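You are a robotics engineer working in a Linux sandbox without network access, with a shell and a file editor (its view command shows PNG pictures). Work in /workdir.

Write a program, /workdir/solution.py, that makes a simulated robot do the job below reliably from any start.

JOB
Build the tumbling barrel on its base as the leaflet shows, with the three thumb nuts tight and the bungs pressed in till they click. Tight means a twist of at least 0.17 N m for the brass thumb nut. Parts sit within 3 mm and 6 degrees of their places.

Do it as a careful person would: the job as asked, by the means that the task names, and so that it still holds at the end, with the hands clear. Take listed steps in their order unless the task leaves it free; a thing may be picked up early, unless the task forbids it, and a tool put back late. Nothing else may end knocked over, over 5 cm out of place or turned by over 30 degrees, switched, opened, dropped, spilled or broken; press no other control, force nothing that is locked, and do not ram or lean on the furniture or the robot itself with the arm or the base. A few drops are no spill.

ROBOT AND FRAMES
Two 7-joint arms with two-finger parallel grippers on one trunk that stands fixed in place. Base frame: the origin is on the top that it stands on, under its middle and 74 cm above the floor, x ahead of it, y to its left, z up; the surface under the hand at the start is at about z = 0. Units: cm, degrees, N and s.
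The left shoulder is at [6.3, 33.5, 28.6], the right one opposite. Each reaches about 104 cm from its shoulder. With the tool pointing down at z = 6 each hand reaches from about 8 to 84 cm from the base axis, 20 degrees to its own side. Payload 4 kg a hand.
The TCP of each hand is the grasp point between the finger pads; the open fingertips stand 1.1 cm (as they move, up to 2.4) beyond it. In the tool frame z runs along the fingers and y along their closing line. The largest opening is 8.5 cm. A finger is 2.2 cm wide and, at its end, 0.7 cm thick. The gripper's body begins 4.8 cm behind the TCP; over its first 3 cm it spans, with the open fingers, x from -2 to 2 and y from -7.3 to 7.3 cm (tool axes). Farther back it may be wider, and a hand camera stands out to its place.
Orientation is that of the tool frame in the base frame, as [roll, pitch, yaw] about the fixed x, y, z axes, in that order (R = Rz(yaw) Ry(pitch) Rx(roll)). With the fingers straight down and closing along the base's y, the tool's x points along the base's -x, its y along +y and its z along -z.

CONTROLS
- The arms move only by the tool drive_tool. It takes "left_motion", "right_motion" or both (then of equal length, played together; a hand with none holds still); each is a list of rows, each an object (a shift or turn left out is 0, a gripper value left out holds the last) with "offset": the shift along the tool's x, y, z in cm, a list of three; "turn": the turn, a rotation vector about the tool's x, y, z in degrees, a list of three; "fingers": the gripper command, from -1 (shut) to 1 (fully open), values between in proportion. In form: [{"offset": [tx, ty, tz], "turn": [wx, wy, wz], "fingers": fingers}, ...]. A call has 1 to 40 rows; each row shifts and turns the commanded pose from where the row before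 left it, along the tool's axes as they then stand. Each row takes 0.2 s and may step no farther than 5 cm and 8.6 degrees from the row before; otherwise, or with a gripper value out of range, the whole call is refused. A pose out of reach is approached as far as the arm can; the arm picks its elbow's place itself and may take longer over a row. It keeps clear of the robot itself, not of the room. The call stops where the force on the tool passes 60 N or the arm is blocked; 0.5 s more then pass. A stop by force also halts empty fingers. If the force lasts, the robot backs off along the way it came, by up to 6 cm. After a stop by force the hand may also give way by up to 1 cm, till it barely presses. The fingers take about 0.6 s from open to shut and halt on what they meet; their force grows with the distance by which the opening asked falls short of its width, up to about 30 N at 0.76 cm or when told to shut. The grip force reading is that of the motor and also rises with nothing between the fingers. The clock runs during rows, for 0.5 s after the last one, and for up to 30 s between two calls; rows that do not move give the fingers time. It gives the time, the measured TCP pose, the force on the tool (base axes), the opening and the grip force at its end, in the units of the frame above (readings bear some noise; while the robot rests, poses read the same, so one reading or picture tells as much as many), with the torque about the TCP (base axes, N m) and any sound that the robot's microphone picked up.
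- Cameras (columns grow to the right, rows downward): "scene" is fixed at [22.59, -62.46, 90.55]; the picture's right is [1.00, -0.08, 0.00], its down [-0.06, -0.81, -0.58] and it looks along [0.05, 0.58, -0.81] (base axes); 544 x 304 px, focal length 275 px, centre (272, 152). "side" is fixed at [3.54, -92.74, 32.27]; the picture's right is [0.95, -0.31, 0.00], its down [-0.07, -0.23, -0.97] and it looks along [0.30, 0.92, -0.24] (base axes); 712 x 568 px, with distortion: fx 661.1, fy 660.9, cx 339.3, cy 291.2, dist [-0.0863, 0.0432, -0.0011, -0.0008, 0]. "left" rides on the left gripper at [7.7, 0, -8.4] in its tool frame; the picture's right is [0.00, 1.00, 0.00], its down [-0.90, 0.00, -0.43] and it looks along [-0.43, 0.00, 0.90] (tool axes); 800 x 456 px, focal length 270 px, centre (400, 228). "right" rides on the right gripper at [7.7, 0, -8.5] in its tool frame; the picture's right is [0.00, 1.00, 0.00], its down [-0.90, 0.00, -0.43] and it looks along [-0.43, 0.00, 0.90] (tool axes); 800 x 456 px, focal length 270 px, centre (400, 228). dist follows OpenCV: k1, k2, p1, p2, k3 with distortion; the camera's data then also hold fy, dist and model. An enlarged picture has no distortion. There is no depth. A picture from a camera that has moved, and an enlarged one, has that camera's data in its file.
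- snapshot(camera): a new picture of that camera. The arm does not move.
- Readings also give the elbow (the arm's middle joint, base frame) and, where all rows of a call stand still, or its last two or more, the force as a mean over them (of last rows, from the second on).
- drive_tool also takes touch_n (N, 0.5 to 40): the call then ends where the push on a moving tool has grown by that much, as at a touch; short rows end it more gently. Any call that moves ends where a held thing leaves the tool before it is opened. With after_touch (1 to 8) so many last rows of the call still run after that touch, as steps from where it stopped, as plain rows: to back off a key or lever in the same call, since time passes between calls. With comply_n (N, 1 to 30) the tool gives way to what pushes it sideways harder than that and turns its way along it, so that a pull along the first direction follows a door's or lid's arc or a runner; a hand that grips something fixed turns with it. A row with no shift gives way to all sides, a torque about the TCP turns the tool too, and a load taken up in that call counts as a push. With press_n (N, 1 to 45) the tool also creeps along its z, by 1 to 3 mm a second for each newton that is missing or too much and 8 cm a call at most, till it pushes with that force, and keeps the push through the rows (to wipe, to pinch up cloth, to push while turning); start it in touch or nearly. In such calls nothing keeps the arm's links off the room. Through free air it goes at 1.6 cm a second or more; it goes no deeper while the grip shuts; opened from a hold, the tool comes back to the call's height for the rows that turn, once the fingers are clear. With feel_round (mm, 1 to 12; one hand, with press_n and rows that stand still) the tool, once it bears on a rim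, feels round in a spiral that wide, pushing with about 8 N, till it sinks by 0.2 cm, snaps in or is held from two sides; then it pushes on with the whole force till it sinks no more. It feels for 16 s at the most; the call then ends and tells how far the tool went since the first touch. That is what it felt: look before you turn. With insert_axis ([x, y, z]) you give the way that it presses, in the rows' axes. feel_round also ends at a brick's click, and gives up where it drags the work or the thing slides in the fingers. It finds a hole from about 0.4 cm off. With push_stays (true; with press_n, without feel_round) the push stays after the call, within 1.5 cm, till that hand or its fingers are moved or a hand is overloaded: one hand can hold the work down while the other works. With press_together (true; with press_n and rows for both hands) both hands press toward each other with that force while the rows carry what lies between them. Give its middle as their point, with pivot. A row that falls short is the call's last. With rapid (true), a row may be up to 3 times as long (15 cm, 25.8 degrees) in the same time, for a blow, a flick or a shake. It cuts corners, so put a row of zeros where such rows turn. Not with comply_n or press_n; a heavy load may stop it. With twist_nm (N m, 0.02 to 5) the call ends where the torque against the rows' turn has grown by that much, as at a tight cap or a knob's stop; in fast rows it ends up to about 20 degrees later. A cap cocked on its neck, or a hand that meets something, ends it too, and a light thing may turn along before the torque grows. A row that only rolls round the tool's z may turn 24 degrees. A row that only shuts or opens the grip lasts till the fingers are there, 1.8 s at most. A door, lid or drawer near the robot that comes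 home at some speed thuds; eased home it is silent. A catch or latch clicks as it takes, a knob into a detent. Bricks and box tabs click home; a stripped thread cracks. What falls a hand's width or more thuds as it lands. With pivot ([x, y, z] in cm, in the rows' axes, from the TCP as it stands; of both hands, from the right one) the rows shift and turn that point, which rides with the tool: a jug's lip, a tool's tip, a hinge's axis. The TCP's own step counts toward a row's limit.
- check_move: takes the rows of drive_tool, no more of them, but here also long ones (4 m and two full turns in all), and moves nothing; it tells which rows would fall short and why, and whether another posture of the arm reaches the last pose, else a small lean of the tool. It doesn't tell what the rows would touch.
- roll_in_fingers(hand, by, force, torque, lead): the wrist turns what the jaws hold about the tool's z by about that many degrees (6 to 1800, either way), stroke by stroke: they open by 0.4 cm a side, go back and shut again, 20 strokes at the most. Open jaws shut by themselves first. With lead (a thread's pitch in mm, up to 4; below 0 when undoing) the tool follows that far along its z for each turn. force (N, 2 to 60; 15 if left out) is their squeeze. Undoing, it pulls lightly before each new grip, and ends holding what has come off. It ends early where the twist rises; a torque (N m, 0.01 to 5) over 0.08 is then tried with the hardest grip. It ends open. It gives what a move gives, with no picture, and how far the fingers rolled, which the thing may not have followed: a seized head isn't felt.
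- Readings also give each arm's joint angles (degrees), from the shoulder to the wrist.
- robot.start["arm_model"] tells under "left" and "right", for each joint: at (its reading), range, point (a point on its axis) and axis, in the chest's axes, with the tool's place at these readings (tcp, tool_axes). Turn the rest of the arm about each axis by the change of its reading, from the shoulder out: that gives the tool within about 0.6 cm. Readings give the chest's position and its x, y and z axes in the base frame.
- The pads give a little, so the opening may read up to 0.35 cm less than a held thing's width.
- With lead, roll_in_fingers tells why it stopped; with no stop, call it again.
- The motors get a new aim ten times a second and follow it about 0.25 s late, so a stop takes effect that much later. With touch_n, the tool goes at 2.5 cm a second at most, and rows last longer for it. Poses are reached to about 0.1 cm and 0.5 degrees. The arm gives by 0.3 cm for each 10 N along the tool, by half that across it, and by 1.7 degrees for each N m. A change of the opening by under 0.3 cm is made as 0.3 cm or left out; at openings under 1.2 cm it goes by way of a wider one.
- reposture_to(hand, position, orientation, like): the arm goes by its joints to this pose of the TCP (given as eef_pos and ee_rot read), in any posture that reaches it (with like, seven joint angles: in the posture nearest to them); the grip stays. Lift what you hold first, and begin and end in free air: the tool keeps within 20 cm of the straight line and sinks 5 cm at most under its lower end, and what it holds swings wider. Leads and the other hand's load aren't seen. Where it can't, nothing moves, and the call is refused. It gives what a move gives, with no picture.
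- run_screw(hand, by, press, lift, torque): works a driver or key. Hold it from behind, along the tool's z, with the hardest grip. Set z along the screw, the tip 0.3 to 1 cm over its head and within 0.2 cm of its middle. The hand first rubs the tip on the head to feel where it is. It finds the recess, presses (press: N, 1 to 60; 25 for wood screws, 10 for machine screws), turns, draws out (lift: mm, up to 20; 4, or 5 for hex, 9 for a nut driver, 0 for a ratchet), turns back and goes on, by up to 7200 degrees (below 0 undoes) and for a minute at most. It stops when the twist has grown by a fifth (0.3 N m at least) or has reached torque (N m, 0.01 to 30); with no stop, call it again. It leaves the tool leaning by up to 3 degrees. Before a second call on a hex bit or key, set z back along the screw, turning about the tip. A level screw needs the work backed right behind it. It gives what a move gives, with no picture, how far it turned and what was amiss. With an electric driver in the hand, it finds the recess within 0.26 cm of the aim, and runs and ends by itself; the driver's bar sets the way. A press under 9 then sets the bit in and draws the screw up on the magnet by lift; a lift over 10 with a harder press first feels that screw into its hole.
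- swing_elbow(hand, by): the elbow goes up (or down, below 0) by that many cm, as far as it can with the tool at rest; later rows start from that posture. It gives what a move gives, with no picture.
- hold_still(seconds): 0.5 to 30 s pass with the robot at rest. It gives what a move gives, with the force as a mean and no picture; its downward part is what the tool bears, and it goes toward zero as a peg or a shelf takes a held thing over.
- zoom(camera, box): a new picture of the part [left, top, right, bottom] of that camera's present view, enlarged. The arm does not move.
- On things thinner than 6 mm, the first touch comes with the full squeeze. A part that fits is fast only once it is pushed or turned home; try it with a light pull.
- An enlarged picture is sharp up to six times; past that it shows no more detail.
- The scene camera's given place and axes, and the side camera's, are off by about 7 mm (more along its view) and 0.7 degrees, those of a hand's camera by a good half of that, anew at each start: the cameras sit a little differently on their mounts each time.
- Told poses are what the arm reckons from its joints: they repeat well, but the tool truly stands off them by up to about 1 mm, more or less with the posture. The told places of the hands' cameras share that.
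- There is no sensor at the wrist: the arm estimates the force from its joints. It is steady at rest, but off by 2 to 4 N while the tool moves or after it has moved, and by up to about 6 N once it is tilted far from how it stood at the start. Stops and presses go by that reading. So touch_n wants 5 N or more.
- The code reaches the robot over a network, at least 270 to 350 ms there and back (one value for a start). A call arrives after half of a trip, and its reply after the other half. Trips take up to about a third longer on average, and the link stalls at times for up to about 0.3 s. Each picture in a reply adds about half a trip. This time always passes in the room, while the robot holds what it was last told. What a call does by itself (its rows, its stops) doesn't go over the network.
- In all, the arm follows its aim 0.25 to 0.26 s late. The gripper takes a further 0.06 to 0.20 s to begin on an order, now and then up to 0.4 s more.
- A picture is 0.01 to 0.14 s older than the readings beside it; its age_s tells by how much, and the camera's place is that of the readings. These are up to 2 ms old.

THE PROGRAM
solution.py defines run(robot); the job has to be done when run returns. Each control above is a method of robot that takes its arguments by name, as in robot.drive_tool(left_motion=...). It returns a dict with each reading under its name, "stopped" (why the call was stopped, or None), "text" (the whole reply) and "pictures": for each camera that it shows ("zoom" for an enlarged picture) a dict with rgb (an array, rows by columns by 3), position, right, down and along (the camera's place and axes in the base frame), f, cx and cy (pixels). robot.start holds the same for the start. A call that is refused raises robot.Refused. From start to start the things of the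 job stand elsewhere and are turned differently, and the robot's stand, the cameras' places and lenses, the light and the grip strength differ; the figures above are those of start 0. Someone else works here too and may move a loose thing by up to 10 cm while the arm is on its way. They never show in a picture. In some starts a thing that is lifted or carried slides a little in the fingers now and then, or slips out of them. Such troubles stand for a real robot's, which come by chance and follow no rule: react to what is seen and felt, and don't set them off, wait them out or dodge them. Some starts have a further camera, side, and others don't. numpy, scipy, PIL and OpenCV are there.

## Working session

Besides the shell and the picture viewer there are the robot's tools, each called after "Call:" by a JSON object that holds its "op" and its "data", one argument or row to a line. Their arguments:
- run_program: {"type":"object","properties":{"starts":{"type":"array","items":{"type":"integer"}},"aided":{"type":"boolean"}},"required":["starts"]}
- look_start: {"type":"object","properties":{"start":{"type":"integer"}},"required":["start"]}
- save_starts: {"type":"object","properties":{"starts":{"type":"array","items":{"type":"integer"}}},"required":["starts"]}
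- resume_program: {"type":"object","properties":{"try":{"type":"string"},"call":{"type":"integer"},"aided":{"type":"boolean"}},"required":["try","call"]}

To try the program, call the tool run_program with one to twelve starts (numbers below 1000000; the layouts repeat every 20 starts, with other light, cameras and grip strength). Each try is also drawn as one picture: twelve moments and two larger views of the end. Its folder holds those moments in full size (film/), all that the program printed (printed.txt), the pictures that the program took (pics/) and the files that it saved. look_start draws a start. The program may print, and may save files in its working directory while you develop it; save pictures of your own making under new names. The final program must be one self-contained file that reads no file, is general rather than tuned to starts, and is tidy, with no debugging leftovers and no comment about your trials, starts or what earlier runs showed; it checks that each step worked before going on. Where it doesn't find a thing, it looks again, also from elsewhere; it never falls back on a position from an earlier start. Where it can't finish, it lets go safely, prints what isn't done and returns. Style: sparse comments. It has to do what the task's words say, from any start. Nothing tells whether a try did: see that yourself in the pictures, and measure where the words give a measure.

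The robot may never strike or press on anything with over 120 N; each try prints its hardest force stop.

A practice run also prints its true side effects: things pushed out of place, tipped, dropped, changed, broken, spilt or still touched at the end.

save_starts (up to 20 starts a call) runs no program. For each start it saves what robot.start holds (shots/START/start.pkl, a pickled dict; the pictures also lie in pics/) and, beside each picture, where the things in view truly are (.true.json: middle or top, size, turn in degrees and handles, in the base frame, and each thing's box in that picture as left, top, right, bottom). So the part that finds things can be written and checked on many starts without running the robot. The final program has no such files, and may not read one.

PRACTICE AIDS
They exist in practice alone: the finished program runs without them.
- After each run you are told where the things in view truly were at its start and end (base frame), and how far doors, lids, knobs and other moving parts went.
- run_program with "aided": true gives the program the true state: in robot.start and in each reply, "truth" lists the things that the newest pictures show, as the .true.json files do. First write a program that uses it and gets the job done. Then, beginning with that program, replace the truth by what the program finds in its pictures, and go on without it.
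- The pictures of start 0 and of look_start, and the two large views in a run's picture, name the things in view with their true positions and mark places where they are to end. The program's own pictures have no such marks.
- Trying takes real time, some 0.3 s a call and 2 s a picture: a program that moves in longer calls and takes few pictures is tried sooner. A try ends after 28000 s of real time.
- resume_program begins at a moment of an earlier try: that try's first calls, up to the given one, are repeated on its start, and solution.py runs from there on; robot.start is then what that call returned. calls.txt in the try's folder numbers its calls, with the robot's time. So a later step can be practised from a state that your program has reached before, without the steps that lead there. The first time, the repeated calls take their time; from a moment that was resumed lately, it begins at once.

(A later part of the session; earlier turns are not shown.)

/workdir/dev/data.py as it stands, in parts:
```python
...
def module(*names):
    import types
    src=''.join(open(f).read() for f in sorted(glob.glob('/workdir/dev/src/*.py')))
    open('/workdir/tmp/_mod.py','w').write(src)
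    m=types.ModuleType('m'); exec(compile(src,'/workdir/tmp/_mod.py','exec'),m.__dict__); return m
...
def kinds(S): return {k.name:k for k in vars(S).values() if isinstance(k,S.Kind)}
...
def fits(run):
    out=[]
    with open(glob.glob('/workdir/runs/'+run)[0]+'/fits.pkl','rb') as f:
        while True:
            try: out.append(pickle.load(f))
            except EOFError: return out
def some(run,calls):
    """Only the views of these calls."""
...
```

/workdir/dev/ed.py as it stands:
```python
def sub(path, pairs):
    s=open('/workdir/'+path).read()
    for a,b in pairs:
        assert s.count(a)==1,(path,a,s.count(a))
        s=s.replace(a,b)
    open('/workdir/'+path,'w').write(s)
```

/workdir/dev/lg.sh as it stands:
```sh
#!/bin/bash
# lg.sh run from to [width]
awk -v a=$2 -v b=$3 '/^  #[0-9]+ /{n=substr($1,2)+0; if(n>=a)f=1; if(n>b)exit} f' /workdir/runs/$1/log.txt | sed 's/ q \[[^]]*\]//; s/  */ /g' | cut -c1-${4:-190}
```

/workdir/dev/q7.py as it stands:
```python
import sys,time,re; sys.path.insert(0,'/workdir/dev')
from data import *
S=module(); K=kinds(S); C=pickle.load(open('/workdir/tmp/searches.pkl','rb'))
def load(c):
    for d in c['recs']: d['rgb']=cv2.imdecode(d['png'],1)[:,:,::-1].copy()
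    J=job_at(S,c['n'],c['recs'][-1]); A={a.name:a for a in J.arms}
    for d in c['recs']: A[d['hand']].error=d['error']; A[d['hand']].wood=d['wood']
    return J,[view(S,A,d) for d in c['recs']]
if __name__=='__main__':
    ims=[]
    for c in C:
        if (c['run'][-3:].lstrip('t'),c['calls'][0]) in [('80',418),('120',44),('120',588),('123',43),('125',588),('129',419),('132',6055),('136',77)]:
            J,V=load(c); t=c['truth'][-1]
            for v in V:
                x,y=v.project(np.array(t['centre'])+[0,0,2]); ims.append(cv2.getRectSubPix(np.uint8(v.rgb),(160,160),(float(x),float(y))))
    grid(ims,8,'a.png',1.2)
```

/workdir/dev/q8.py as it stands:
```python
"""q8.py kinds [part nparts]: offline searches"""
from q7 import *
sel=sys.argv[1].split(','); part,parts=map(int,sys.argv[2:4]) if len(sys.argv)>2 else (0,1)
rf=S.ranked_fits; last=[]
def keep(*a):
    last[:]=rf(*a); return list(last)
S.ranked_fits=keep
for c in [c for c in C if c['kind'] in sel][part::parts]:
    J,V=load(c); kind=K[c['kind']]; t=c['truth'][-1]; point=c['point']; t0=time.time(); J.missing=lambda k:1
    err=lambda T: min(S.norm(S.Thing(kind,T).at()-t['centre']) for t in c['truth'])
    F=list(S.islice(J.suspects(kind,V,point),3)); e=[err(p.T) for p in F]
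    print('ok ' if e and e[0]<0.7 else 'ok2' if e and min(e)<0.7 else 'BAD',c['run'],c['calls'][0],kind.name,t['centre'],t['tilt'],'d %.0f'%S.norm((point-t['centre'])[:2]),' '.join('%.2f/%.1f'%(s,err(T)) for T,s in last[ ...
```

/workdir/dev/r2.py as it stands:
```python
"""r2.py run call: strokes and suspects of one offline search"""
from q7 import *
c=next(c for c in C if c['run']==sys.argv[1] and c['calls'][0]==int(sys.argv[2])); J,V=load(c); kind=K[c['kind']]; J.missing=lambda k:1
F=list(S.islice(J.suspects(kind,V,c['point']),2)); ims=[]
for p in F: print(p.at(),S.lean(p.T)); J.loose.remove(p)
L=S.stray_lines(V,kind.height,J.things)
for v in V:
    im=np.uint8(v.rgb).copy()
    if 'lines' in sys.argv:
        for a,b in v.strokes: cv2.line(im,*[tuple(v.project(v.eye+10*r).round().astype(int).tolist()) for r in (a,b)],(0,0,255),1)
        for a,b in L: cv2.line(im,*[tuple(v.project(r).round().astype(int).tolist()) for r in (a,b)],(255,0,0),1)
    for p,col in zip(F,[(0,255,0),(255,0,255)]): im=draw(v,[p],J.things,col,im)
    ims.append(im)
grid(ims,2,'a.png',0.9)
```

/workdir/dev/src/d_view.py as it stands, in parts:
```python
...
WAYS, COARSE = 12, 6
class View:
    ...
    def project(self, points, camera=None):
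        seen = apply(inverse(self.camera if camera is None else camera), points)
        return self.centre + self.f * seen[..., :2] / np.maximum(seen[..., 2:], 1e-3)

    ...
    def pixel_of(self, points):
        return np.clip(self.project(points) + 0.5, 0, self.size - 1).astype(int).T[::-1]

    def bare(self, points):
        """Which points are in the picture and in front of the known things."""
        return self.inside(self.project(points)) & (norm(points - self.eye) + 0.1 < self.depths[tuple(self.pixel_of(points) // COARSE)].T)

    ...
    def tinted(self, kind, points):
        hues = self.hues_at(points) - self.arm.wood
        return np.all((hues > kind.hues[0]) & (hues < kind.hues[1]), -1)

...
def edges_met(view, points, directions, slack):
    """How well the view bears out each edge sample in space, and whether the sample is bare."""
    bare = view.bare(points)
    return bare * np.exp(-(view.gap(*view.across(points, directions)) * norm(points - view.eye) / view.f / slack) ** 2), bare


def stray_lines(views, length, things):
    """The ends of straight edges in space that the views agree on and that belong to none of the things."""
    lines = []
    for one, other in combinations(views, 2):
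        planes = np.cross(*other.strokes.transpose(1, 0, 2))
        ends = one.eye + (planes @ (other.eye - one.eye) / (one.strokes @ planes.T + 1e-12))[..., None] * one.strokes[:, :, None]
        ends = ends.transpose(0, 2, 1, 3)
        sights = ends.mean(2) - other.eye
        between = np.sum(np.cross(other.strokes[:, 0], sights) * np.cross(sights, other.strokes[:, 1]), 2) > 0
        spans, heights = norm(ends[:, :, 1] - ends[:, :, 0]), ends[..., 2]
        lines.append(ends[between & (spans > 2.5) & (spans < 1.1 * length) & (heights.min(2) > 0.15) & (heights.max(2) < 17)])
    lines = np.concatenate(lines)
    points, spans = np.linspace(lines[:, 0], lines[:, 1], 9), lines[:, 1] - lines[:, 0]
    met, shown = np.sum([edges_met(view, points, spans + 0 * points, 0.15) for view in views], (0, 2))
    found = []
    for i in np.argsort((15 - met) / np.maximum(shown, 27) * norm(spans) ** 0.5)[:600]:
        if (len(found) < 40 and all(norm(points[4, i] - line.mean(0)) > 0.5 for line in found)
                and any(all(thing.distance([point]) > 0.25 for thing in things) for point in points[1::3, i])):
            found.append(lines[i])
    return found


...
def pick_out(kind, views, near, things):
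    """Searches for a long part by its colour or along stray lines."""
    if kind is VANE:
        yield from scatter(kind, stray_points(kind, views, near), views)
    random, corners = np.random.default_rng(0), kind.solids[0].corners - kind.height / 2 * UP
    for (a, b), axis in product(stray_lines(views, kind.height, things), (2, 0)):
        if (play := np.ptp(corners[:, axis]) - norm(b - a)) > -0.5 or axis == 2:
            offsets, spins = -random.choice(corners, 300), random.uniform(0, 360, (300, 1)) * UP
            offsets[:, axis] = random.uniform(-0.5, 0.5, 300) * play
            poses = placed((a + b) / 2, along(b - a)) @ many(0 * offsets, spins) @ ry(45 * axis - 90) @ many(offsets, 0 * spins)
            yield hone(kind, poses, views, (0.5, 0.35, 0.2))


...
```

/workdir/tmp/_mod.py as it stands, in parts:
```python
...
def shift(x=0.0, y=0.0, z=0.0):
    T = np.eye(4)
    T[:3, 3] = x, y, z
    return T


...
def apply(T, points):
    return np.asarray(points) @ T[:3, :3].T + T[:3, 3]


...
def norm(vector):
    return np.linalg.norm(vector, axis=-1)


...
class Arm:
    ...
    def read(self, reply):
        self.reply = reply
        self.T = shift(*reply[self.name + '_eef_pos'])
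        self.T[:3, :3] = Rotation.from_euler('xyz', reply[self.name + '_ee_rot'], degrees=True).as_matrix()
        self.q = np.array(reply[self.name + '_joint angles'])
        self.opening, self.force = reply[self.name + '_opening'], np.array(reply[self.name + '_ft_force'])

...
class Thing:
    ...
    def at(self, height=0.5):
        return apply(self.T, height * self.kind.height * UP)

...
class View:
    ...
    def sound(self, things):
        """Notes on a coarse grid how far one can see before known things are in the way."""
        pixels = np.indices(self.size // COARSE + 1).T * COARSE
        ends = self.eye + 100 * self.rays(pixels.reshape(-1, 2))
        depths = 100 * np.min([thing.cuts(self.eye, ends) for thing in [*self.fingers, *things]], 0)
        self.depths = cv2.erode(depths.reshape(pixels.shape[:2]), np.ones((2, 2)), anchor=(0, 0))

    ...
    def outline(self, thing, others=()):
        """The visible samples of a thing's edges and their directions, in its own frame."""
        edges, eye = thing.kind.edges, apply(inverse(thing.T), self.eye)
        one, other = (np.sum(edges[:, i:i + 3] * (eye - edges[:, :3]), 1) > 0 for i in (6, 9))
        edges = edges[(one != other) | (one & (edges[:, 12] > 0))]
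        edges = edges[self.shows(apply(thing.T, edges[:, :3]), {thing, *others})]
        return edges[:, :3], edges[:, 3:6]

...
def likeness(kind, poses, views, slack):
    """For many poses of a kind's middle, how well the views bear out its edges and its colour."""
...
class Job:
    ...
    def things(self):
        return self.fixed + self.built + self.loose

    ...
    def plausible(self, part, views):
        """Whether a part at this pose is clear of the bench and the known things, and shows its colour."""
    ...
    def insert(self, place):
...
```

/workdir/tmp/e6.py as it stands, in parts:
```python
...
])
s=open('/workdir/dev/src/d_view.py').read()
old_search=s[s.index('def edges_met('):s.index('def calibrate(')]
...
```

View /workdir/tmp/a.png

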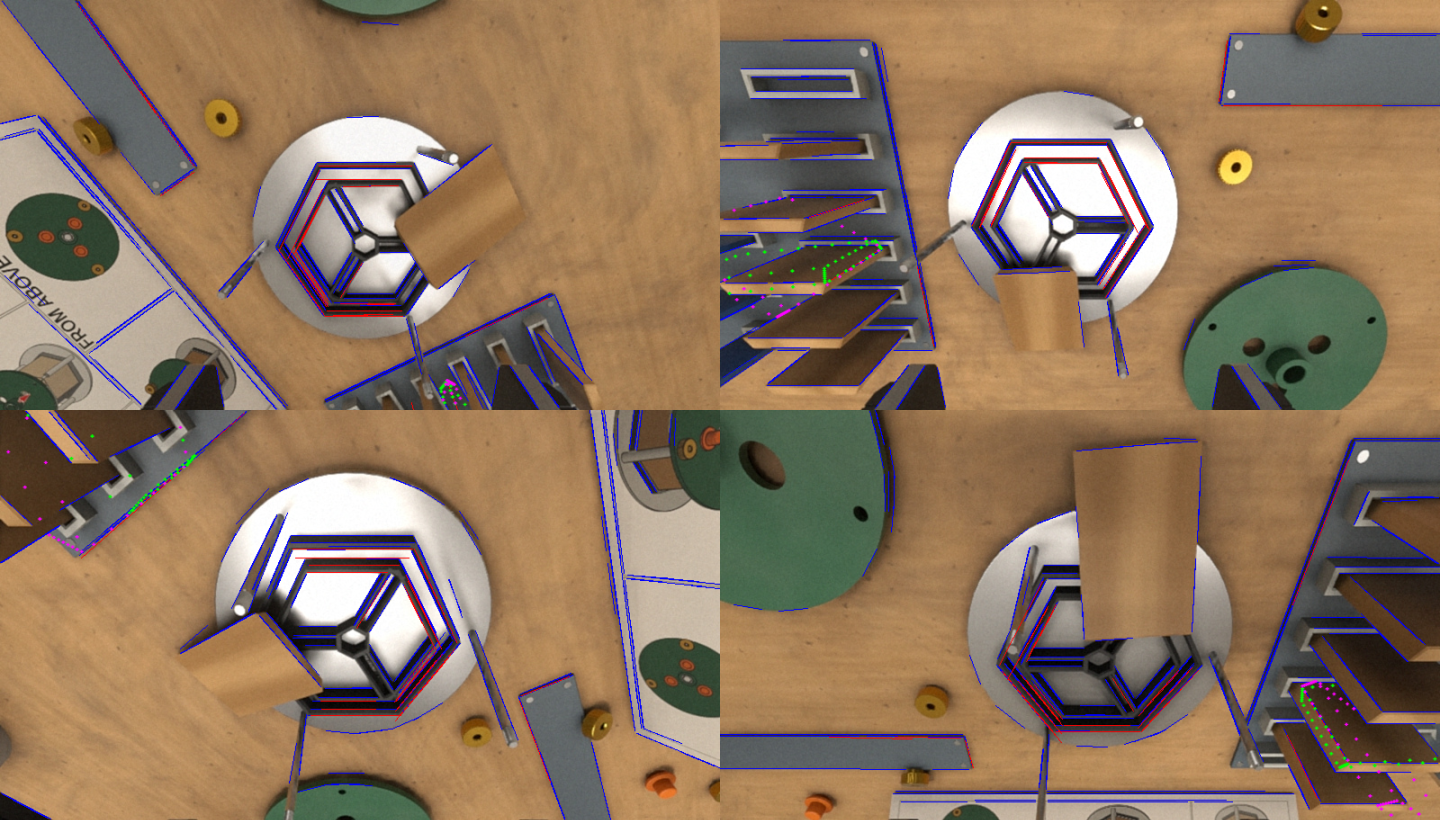

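```bash
cd /workdir && python3 - <<'E'
import sys; sys.path.insert(0,'dev')
from ed import sub
sub('dev/src/d_view.py',[('''def stray_lines(views, length, things):
    """The ends of straight edges in space that the views agree on and that belong to none of the things."""
''','''def stray_lines(kind, views, things):
    """The ends of straight edges in space that the views agree on, beside the kind's colour and on none of the things."""
'''),("1.1 * length","1.1 * kind.height"),
("""    met, shown = np.sum([edges_met(view, points, spans + 0 * points, 0.15) for view in views], (0, 2))
    found = []
""","""    met, shown, found = 0, 0, []
    for view in views:
        here, bare = edges_met(view, points, spans + 0 * points, 0.15)
        side = np.cross(spans, points - view.eye)
        side *= 0.3 / norm(side)[..., None]
        met += np.sum(here * np.where(view.tinted(kind, points + side) | view.tinted(kind, points - side), 1, 0.4), 0)
        shown += bare.sum(0)
"""),("stray_lines(views, kind.height, things)","stray_lines(kind, views, things)")])
for f in ('dev/r2.py',): s=open(f).read().replace('stray_lines(V,kind.height,J.things)','stray_lines(kind,V,J.things)'); open(f,'w').write(s)
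E
export OMP_NUM_THREADS=1; (python3 dev/q8.py stave,tube,axle,vane 0 2 > tmp/a0.txt &  python3 dev/q8.py stave,tube,axle,vane 1 2 > tmp/a1.txt; wait); cat tmp/a0.txt tmp/a1.txt | sort -k4,4 | awk '$4=="stave" || $1!="ok"'; cat tmp/a0.txt tmp/a1.txt | wc -l;  python3 dev/r2.py 032_start86 215
```

```text
0Traceback (most recent call last):
  File "/workdir/dev/q8.py", line 11, in <module>
    F=list(S.islice(J.suspects(kind,V,point),3)); e=[err(p.T) for p in F]
  File "/workdir/tmp/_mod.py", line 1180, in suspects
    guesses = [(T, SNUG, 0) for T in self.likeliest(kind, pick_out(kind, views, near, self.things), views)]
                                     ~~~~~~~~~~~~~~^^^^^^^^^^^^^^^^^^^^^^^^^^^^^^^^^^^^^^^^^^^^^^^^^^^^^^^
  File "/workdir/tmp/_mod.py", line 1172, in likeliest
    poses = (T for _, T in sorted(found, key=lambda find: -find[0]))
                           ~~~~~~^^^^^^^^^^^^^^^^^^^^^^^^^^^^^^^^^^
  File "/workdir/tmp/_mod.py", line 897, in pick_out
    for (a, b), axis in product(stray_lines(kind, views, things), (2, 0)):
                                ~~~~~~~~~~~^^^^^^^^^^^^^^^^^^^^^
  File "/workdir/tmp/_mod.py", line 842, in stray_lines
    met += np.sum(here * np.where(view.tinted(kind, points + side) | view.tinted(kind, points - side), 1, 0.4), 0)
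                  ~~~~~^~~~~~~~~~~~~~~~~~~~~~~~~~~~~~~~~~~~~~~~~~~~~~~~~~~~~~~~~~~~~~~~~~~~~~~~~~~~~~~~~~~~~~~
ValueError: operands could not be broadcast together with shapes (9,17035) (17035,9) 
Traceback (most recent call last):
  File "/workdir/dev/q8.py", line 11, in <module>
    F=list(S.islice(J.suspects(kind,V,point),3)); e=[err(p.T) for p in F]
  File "/workdir/tmp/_mod.py", line 1180, in suspects
    guesses = [(T, SNUG, 0) for T in self.likeliest(kind, pick_out(kind, views, near, self.things), views)]
                                     ~~~~~~~~~~~~~~^^^^^^^^^^^^^^^^^^^^^^^^^^^^^^^^^^^^^^^^^^^^^^^^^^^^^^^
  File "/workdir/tmp/_mod.py", line 1172, in likeliest
    poses = (T for _, T in sorted(found, key=lambda find: -find[0]))
                           ~~~~~~^^^^^^^^^^^^^^^^^^^^^^^^^^^^^^^^^^
  File "/workdir/tmp/_mod.py", line 897, in pick_out
    for (a, b), axis in product(stray_lines(kind, views, things), (2, 0)):
                                ~~~~~~~~~~~^^^^^^^^^^^^^^^^^^^^^
  File "/workdir/tmp/_mod.py", line 842, in stray_lines
    met += np.sum(here * np.where(view.tinted(kind, points + side) | view.tinted(kind, points - side), 1, 0.4), 0)
                  ~~~~~^~~~~~~~~~~~~~~~~~~~~~~~~~~~~~~~~~~~~~~~~~~~~~~~~~~~~~~~~~~~~~~~~~~~~~~~~~~~~~~~~~~~~~~
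ValueError: operands could not be broadcast together with shapes (9,22986) (22986,9) 
Traceback (most recent call last):
  File "/workdir/dev/r2.py", line 4, in <module>
    F=list(S.islice(J.suspects(kind,V,c['point']),2)); ims=[]
  File "/workdir/tmp/_mod.py", line 1180, in suspects
    guesses = [(T, SNUG, 0) for T in self.likeliest(kind, pick_out(kind, views, near, self.things), views)]
                                     ~~~~~~~~~~~~~~^^^^^^^^^^^^^^^^^^^^^^^^^^^^^^^^^^^^^^^^^^^^^^^^^^^^^^^
  File "/workdir/tmp/_mod.py", line 1172, in likeliest
    poses = (T for _, T in sorted(found, key=lambda find: -find[0]))
                           ~~~~~~^^^^^^^^^^^^^^^^^^^^^^^^^^^^^^^^^^
  File "/workdir/tmp/_mod.py", line 897, in pick_out
    for (a, b), axis in product(stray_lines(kind, views, things), (2, 0)):
                                ~~~~~~~~~~~^^^^^^^^^^^^^^^^^^^^^
  File "/workdir/tmp/_mod.py", line 842, in stray_lines
    met += np.sum(here * np.where(view.tinted(kind, points + side) | view.tinted(kind, points - side), 1, 0.4), 0)
                  ~~~~~^~~~~~~~~~~~~~~~~~~~~~~~~~~~~~~~~~~~~~~~~~~~~~~~~~~~~~~~~~~~~~~~~~~~~~~~~~~~~~~~~~~~~~~
ValueError: operands could not be broadcast together with shapes (9,23353) (23353,9) 
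```

View /workdir/tmp/a.png

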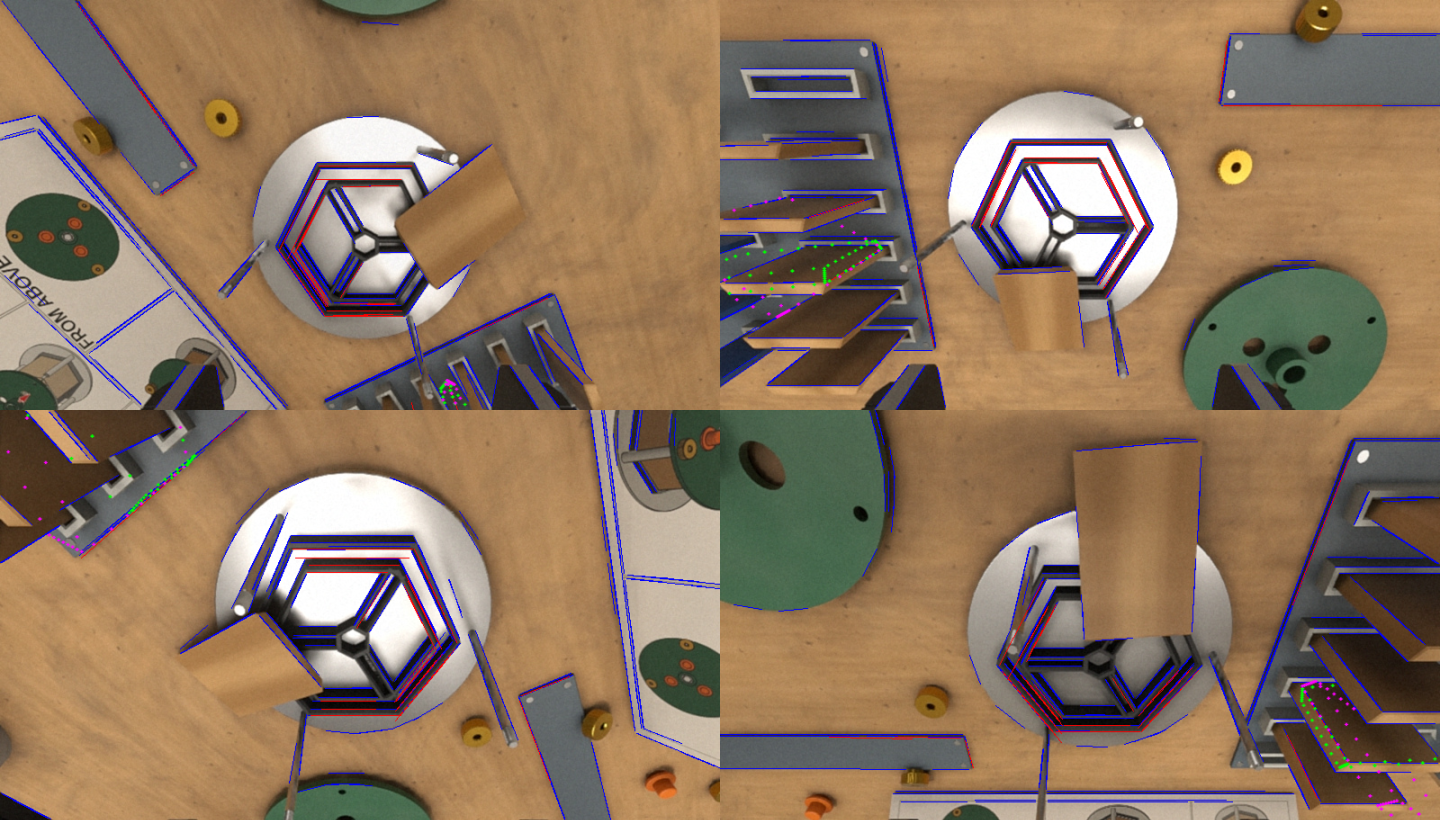

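```bash
cd /workdir && python3 - <<'E'
import sys; sys.path.insert(0,'dev')
from ed import sub
sub('dev/src/d_view.py',[("return np.clip(self.project(points) + 0.5, 0, self.size - 1).astype(int).T[::-1]","return np.moveaxis(np.clip(self.project(points) + 0.5, 0, self.size - 1).astype(int), -1, 0)[::-1]"),
("self.depths[tuple(self.pixel_of(points) // COARSE)].T)","self.depths[tuple(self.pixel_of(points) // COARSE)])")])
E
export OMP_NUM_THREADS=1; (python3 dev/q8.py stave,tube,axle,vane 0 2 > tmp/a0.txt &  python3 dev/q8.py stave,tube,axle,vane 1 2 > tmp/a1.txt; wait); cat tmp/a0.txt tmp/a1.txt | sort -k4,4 | awk '$4=="stave" || $1!="ok"'; cat tmp/a0.txt tmp/a1.txt | wc -l;  python3 dev/r2.py 032_start86 215
```

```text
ok  032_start80 213 stave [39.0, 7.8, 1.0] 89 d 8 0.61/0.0 0.61/0.1 0.61/0.0 0.61/0.0 0.61/0.0 t 13
ok  034_start120 458 stave [12.6, 25.5, 0.4] 90 d 6 0.63/0.0 0.63/0.0 0.63/0.0 0.63/0.0 0.63/0.0 t 13
ok  034_start121 151 stave [43.9, -26.4, 4.0] 90 d 8 0.59/0.1 0.59/0.1 0.59/0.1 0.59/0.1 0.58/0.1 t 14
ok  034_start123 311 stave [44.7, -6.0, 0.4] 90 d 11 0.62/0.1 0.62/0.1 0.62/0.1 0.62/0.1 0.29/19.2 t 14
ok  034_start123 412 stave [19.8, -11.4, 1.0] 91 d 6 0.69/0.1 0.69/0.1 0.69/0.1 0.69/0.1 0.69/0.1 t 15
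ok  034_start125 283 stave [40.8, 7.9, 1.9] 103 d 8 0.65/0.1 0.65/0.1 0.65/0.1 0.65/0.1 0.65/0.1 t 14
ok  034_start125 452 stave [22.3, 23.7, 0.8] 90 d 7 0.67/0.1 0.67/0.1 0.66/0.1 0.66/0.1 0.66/0.1 t 14
ok  034_start127 190 stave [22.1, -19.5, 0.8] 95 d 8 0.57/0.1 0.57/0.1 0.57/0.1 0.57/0.1 0.57/0.1 t 14
ok  034_start127 215 stave [22.2, -19.6, 0.8] 95 d 0 0.60/0.1 0.60/0.1 0.60/0.1 0.60/0.1 0.60/0.1 t 13
ok  034_start129 273 stave [19.8, -15.7, 0.7] 90 d 9 0.68/0.1 0.68/0.1 0.68/0.1 0.68/0.1 0.68/0.1 t 14
ok  034_start136 594 stave [30.4, 5.0, 2.6] 90 d 3 0.62/0.1 0.62/0.1 0.62/0.1 0.62/0.1 0.62/0.1 t 15
ok  039_start26 143 stave [28.7, -8.1, 2.1] 70 d 8 0.58/0.1 0.58/0.1 0.58/0.1 0.58/0.1 0.54/0.1 t 13
ok  039_start26 159 stave [28.7, -8.1, 2.1] 70 d 8 0.60/0.1 0.60/0.1 0.60/0.1 0.60/0.1 0.60/0.1 t 14
ok2 032_start86 199 stave [33.2, 2.1, 2.2] 98 d 6 0.62/7.8 0.60/0.1 0.60/0.1 0.59/0.1 0.59/0.1 t 15
ok2 032_start86 215 stave [33.2, 2.1, 2.2] 98 d 10 0.67/8.0 0.60/0.1 0.60/0.1 0.60/0.1 0.59/0.1 t 14
BAD 034_start132 6409 tube [47.4, -3.6, 0.7] 90 d 3 0.47/12.8 0.46/11.8 0.45/11.8 0.40/11.9 0.38/11.9 t 5
74
[29.19  8.1   5.58] 5.276205925584018
[33.1   2.11  2.24] 98.19151156208007
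```

View /workdir/tmp/a.png

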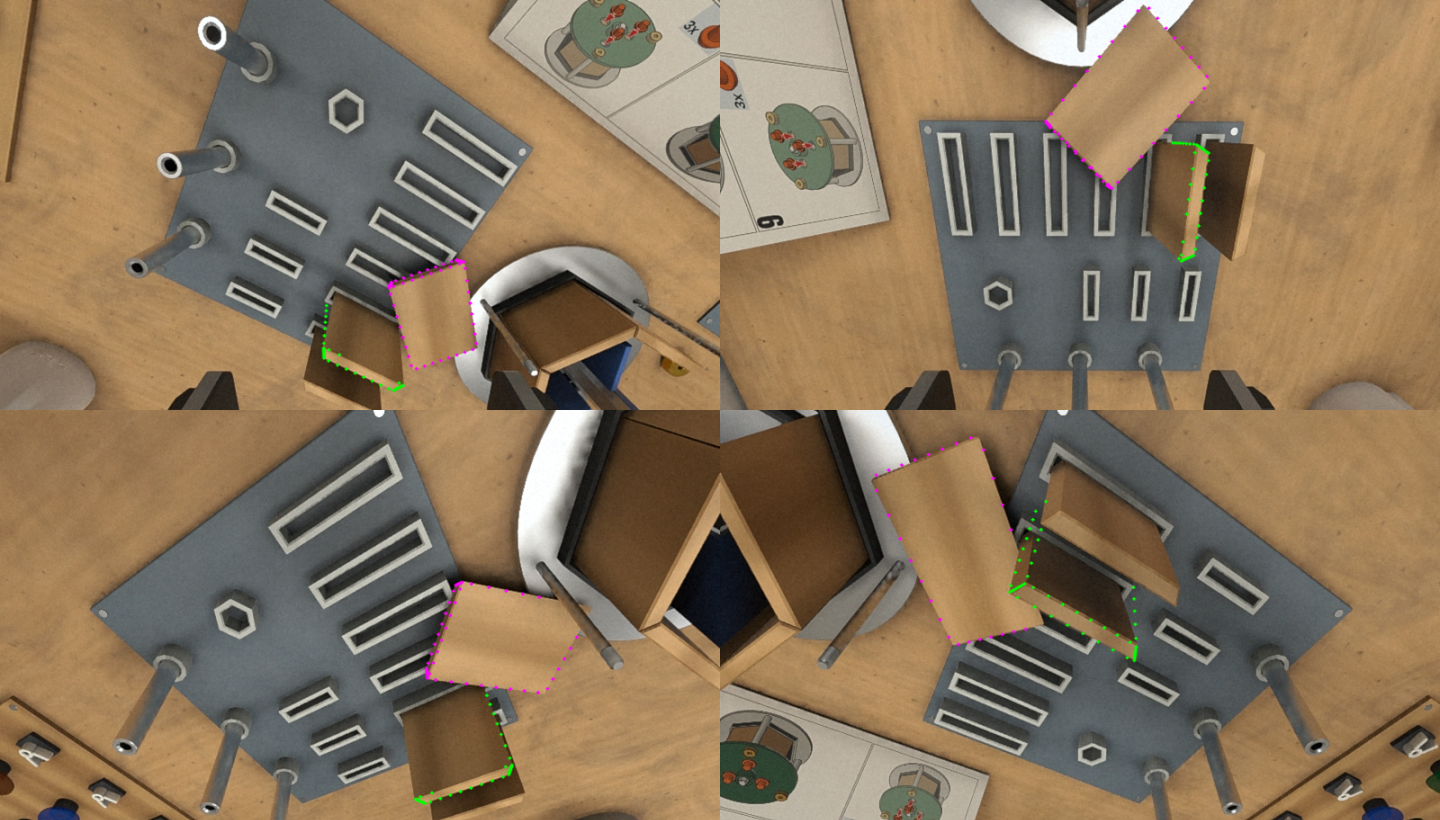

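```bash
cd /workdir && cat > dev/r3.py <<'E'
"""r3.py globs: confirmed long parts, true or false, with several measures"""
import sys,time,re; sys.path.insert(0,'/workdir/dev')
from data import *
S=module(); K=kinds(S); out=[]
for path in sorted(sum((glob.glob('/workdir/runs/'+g) for g in sys.argv[1].split(',')),[])):
    run=path.split('/')[-1]; n=int(run.split('start')[1])
    try: F=fits(run)
    except Exception: continue
    best={}
    for f in F:
        if f['tag']=='examine' and f['kind'] in ('stave','tube','axle','vane') and f['share']>0.46 and f['share']>best.get(tuple(f['calls']),{'share':0})['share']: best[tuple(f['calls'])]=f
    cases=[]; seen=[]
    for f in best.values():
        p=S.Thing(K[f['kind']],f['T']).at()
        if f['share']>0.6-0.03*len(f['calls']) and sum(S.norm(p-s)<1.5 for s in seen)<2: cases.append(f); seen.append(p)
    R=some(run,[c for f in cases for c in f['calls']]) if cases else {}
    for f in cases:
        if not all(c in R for c in f['calls']): continue
        kind=K[f['kind']]; p=S.Thing(kind,f['T']).at()
        e=min([S.norm(p-t['centre']) for c in f['calls'] for t in R[c]['truth'] or [] if kind.name in t['name']]+[9])
        out.append(dict(run=run,n=n,f=f,err=e,recs=[{a:b for a,b in R[c].items() if a!='rgb'} for c in f['calls']]))
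pickle.dump(out,open('/workdir/tmp/confirms.pkl','wb')); print(len(out))
E
OMP_NUM_THREADS=1 python3 dev/r3.py '03[0-4]_*,037_*,038_*,039_*'
cat > dev/r4.py <<'E'
from q7 import *
for c in pickle.load(open('/workdir/tmp/confirms.pkl','rb')):
    f=c['f']; kind=K[f['kind']]; J,V=load(c); part=S.Thing(kind,f['T']); others=things(S,f['others'])
    J.loose=[t for t in J.loose if S.norm(t.at()-part.at())>1 or t.kind is not kind]
    for v in V: v.sound(others)
    like=S.likeness(kind,(f['T']@S.shift(z=kind.height/2))[None],V,0.12)[0]
    P,M=[],[]
    for v in V:
        p,d=v.outline(part,others)
        if len(p): P.append(p); M.append(S.edges_met(v,S.apply(part.T,p),d@part.T[:3,:3].T,0.12)[0])
    P,M=np.concatenate(P),np.concatenate(M); h=kind.height; ends=(P[:,2]<0.2)|(P[:,2]>h-0.2)
    g=[M[m].mean() if m.sum()>4 else np.nan for m in (~ends&(P[:,0]>0),~ends&(P[:,0]<0),P[:,2]<0.2,P[:,2]>h-0.2)]
    print('TRUE ' if c['err']<0.7 else 'FALSE',kind.name,c['run'],f['calls'][0],len(V),'err %.1f share %.2f like %.2f n %d'%(c['err'],f['share'],like,len(P)),np.array(g),part.at(),J.plausible(part,V))
E
OMP_NUM_THREADS=1 python3 dev/r4.py > tmp/c.txt; grep FALSE tmp/c.txt; grep TRUE tmp/c.txt | sort -k11,11n | head -24; grep -c TRUE tmp/c.txt
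```

```text
180
FALSE tube 030_start76 334 2 err 9.0 share 0.73 like 0.22 n 81 [0.87 0.9  0.98 0.95] [46.47 24.02  4.91] True
FALSE vane 032_start87 175 2 err 9.0 share 0.65 like 0.07 n 52 [0.06 0.    nan 0.3 ] [55.86 -1.96  4.57] False
FALSE stave 032_start88 721 2 err 9.0 share 0.71 like 0.11 n 34 [ nan 0.62 0.06 0.  ] [49.37 -6.87  3.65] False
FALSE tube 034_start125 612 3 err 9.0 share 0.53 like 0.18 n 59 [ nan 1.   0.02 0.64] [28.74 13.9   0.26] False
FALSE tube 034_start125 700 2 err 9.0 share 0.84 like 0.04 n 25 [ nan 0.26 0.23 0.14] [58.89 -5.    8.94] False
FALSE tube 034_start125 700 3 err 9.0 share 0.86 like 0.04 n 27 [ nan 0.36 0.11 0.11] [58.85 -5.05  8.78] False
FALSE tube 034_start125 735 2 err 9.0 share 0.54 like 0.21 n 51 [ nan  nan 0.   0.79] [ 45.96 -33.98  -0.2 ] False
FALSE tube 034_start125 912 3 err 9.0 share 0.52 like 0.23 n 112 [0.6   nan 0.03 0.3 ] [24.43 18.24  0.24] False
FALSE tube 034_start125 1050 2 err 9.0 share 0.55 like 0.26 n 91 [0.9  0.   0.02 0.8 ] [ 48.96 -33.96   0.06] False
FALSE tube 034_start129 643 2 err 9.0 share 0.70 like 0.13 n 43 [ nan 0.95 0.01 0.52] [ 48.67 -22.07   1.6 ] False
FALSE tube 034_start129 643 3 err 9.0 share 0.66 like 0.17 n 68 [ nan 0.54 0.01 0.43] [ 48.6  -21.93   1.42] False
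FALSE tube 034_start129 750 2 err 9.0 share 0.59 like 0.14 n 65 [0.81  nan 0.11 0.01] [43.63  6.79  0.06] False
FALSE tube 034_start129 750 3 err 9.0 share 0.54 like 0.22 n 84 [0.81  nan 0.58 0.  ] [43.65  6.71  0.13] False
FALSE vane 034_start132 991 2 err 1.4 share 0.70 like 0.68 n 55 [ nan 0.89  nan 0.76] [ 41.26 -12.4    1.23] False
FALSE tube 034_start132 6087 2 err 9.0 share 0.56 like 0.03 n 29 [ nan 0.02 0.26  nan] [30.67 15.04  0.65] False
FALSE tube 034_start132 6164 2 err 9.0 share 0.58 like 0.15 n 37 [0.73  nan 0.   0.69] [28.62  3.84 -0.15] False
FALSE tube 034_start132 6164 3 err 9.0 share 0.52 like 0.23 n 83 [ nan 0.01 0.13 0.6 ] [28.69  3.88  0.38] False
FALSE stave 039_start26 176 2 err 9.0 share 0.62 like 0.57 n 62 [0.   0.7  0.29 0.48] [ 53.07 -33.86   1.08] True
TRUE  tube 030_start76 361 2 err 0.6 share 0.60 like 0.13 n 114 [0.7  0.94 0.79 0.7 ] [ 54.69 -39.71   4.46] False
TRUE  tube 034_start125 580 2 err 0.1 share 0.64 like 0.19 n 116 [0.96 0.76 0.85 0.96] [16.55 -6.03  4.91] True
TRUE  tube 032_start86 327 2 err 0.2 share 0.79 like 0.21 n 76 [0.58 0.96  nan 0.64] [36.52 -1.55  5.66] False
TRUE  tube 034_start125 580 3 err 0.1 share 0.68 like 0.21 n 171 [0.95 0.85 0.91 0.96] [16.55 -6.03  4.97] True
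TRUE  tube 034_start132 6444 2 err 0.1 share 0.71 like 0.29 n 74 [0.99 0.96 0.52 0.93] [47.35 -3.58  0.59] True
TRUE  tube 032_start80 426 2 err 0.0 share 0.67 like 0.32 n 114 [0.98 0.96 0.95 0.25] [43.48 13.7   5.59] True
TRUE  tube 034_start132 6433 2 err 0.1 share 0.73 like 0.32 n 78 [0.96 0.99 0.59 0.89] [47.37 -3.59  0.61] True
TRUE  tube 034_start120 604 2 err 0.1 share 0.83 like 0.37 n 92 [0.98 0.99 0.96  nan] [35.14 30.6   5.48] True
TRUE  tube 034_start125 561 2 err 0.1 share 0.75 like 0.38 n 116 [1.   0.95 0.87 0.9 ] [11.49 -5.84  0.72] True
TRUE  tube 034_start125 538 2 err 0.1 share 0.73 like 0.40 n 93 [0.97 0.93 0.85 0.9 ] [40.29 30.63  1.26] True
TRUE  tube 034_start132 6395 2 err 0.1 share 0.81 like 0.41 n 92 [0.94 0.91  nan 0.97] [35.19 21.24  5.51] True
TRUE  tube 034_start132 6520 2 err 0.1 share 0.69 like 0.42 n 103 [1.   0.99 0.81 0.79] [ 54.83 -40.85   2.23] True
TRUE  tube 034_start132 6531 2 err 0.1 share 0.73 like 0.42 n 103 [0.96 0.98 0.83 0.77] [ 54.88 -40.88   2.24] True
TRUE  axle 032_start88 74 2 err 0.2 share 0.68 like 0.43 n 304 [0.83 0.81 0.99 0.89] [59.47 24.11  6.84] False
TRUE  stave 034_start132 2954 4 err 0.5 share 0.62 like 0.43 n 71 [0.   0.47 0.03 0.2 ] [ 61.64 -39.87   4.7 ] True
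TRUE  tube 034_start123 440 2 err 0.0 share 0.82 like 0.43 n 103 [0.95 1.   0.95 0.95] [29.59  1.83  0.7 ] True
TRUE  axle 032_start87 95 2 err 0.0 share 0.77 like 0.44 n 288 [0.98 0.87 0.84 0.98] [16.8  10.03  6.97] True
TRUE  axle 034_start136 69 2 err 0.1 share 0.72 like 0.44 n 288 [0.89 0.87 0.98 0.89] [46.38 19.89  6.94] False
TRUE  axle 034_start136 69 3 err 0.1 share 0.68 like 0.54 n 424 [0.89 0.77 0.96 0.88] [46.38 19.89  6.95] False
TRUE  stave 039_start26 151 4 err 0.5 share 0.50 like 0.54 n 119 [0.26 0.28 0.19  nan] [38.47  7.54  5.45] True
TRUE  axle 034_start123 215 2 err 0.1 share 0.74 like 0.61 n 304 [0.71 0.88 0.97 0.88] [37.08  1.15  6.93] True
TRUE  axle 034_start136 50 2 err 0.1 share 0.57 like 0.62 n 204 [0.72 0.89 0.7  0.67] [34.57  6.24  1.4 ] True
TRUE  stave 034_start132 1695 2 err 0.1 share 0.66 like 0.67 n 136 [0.07 0.31 0.1  0.35] [17.89 -1.56  0.31] True
TRUE  axle 032_start87 64 2 err 0.1 share 0.60 like 0.74 n 199 [0.94 0.97 0.83 0.89] [45.15 10.53  1.44] True
162
```

```bash
cd /workdir && dev/lg.sh 039_start21 84 87 150 | grep "#"; dev/lg.sh 039_start21 111 114 150| grep "#"; dev/lg.sh 039_start21 138 141 150| grep "#";  dev/lg.sh 039_start25 65 68 150| grep "#"; dev/lg.sh 039_start25 92 95 150| grep "#"; dev/lg.sh 039_start26 53 58 150| grep "#"
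```

```text
 #84 243 l drive 6 [ 16.4 -18.39 5.52] [180. 0.1 -30.2] F [-0.3 -3.3 0.2] op 0.0 
 #85 245 l drive 6 {'touch_n': 8} [ 16.43 -18.44 2.79] [180. 0.1 -30.2] F [-1.7 -1.9 1.5] op 0.0 
 #86 248 l drive 11 {'touch_n': 6} [ 18.44 -19.66 2.8 ] [180. 0.1 -30.1] F [-1.4 -0.1 2.1] op 0.0 ['stopped in row 11 (left hand): the force on the to
 #87 256 l drive 37 [ 26.83 -24.45 12.32] [180. 0.1 -30.2] F [-0.5 -1.7 2.2] op 0.0 ['heard: thud'] 
 #111 335 l drive 7 [ 16.31 -18.44 5.63] [179.8 -15.1 -29.7] F [-1.4 -1.4 0.7] op 0.0 
 #112 337 l drive 6 {'touch_n': 8} [ 16.31 -18.39 2.83] [179.9 -15. -29.6] F [-0.3 -0.9 0.8] op 0.0 
 #113 340 l drive 11 {'touch_n': 6} [ 18.41 -19.63 2.91] [179.8 -15.1 -29.6] F [ 1.4 -0.6 1.2] op 0.0 ['stopped in row 11 (left hand): the force on th
 #114 348 l drive 37 [ 26.74 -24.41 12.4 ] [179.8 -15. -29.6] F [-2.6 -0.3 1.1] op 0.0 
 #138 428 l drive 7 [ 16.9 -18.81 5.62] [179.8 15.2 -29.7] F [-1.7 -1.6 1.3] op 0.0 
 #139 430 l drive 6 {'touch_n': 8} [ 16.9 -18.81 2.78] [179.8 15.2 -29.7] F [ 0.2 -2. 1.6] op 0.0 
 #140 433 l drive 11 {'touch_n': 6} [ 18.93 -19.95 2.83] [179.9 15.5 -29.7] F [-2.3 0.1 1.7] op 0.0 ['stopped in row 11 (left hand): the force on the 
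 #141 441 l drive 37 [ 27.39 -24.78 12.59] [179.9 14.9 -29.7] F [-0.4 -2.8 3.9] op 0.0 
 #65 170 l drive 10 [62.59 34.97 5.39] [-179.9 0. -0.1] F [ 1.7 0.5 -0.9] op 0.0 
 #66 172 l drive 6 {'touch_n': 8} [62.54 35. 2.7 ] [-179.9 0. 0. ] F [ 0.6 -0.2 -0.3] op 0.0 
 #67 175 l drive 11 {'touch_n': 6} [60.42 35.01 2.85] [179.9 -0.2 0.1] F [ 1.1 0. -2. ] op 0.0 ['stopped in row 10 (left hand): the force on the tool 
 #68 183 l drive 37 [50.7 35.03 12.4 ] [-180. 0. 0.] F [ 1.9 -1. -0.7] op 0.0 
 #92 252 l drive 10 [61.85 34.97 5.7 ] [-180. -15. 0.] F [ 1.1 -1.3 -1.5] op 0.0 
 #93 255 l drive 6 {'touch_n': 8} [61.94 34.95 2.83] [180. -15. 0.] F [ 1.6 -1.6 -0.3] op 0.0 
 #94 258 l drive 11 {'touch_n': 6} [59.86 34.96 2.95] [-179.8 -15.3 0. ] F [ 4. -1.3 -0.6] op 0.0 ['stopped in row 10 (left hand): the force on the to
 #95 266 l drive 37 [50.04 34.97 12.59] [179.9 -14.9 0. ] F [ 1.4 -0.9 2.7] op 0.0 
 #53 135 l drive 1 [ 16.8 -11.66 2.1 ] [-179.9 -0.2 -94.9] F [-1.1 1.5 4.7] op 6.32 
 #54 136 l drive 13 {'touch_n': 12} [ 17.07 -11.72 2.11] [179.9 -0.2 -99.3] F [-1. -0.1 3. ] op 6.32 ['stopped in row 1 (left hand): the held thing le
 #55 137 l drive 5 [ 17.13 -11.74 2.35] [179.9 -0.1 -99.2] F [-0.7 -0.3 0.4] op 6.19 ['stopped in row 3 (left hand): the held thing left the tool; the
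 #56 138 l drive 1 [ 17.14 -11.75 2.36] [179.9 -0.1 -99.2] F [-0.9 -0.1 0.2] op 7.79 
 #57 139 l drive 2 [ 17.09 -11.69 4.38] [179.9 -0.2 -99.2] F [-2. 1.2 0.1] op 7.79 
 #58 141 l drive 4 [ 17.12 -11.68 21.95] [179.9 -0.3 -99.2] F [-0.1 1.5 -1.2] op 7.79 
```

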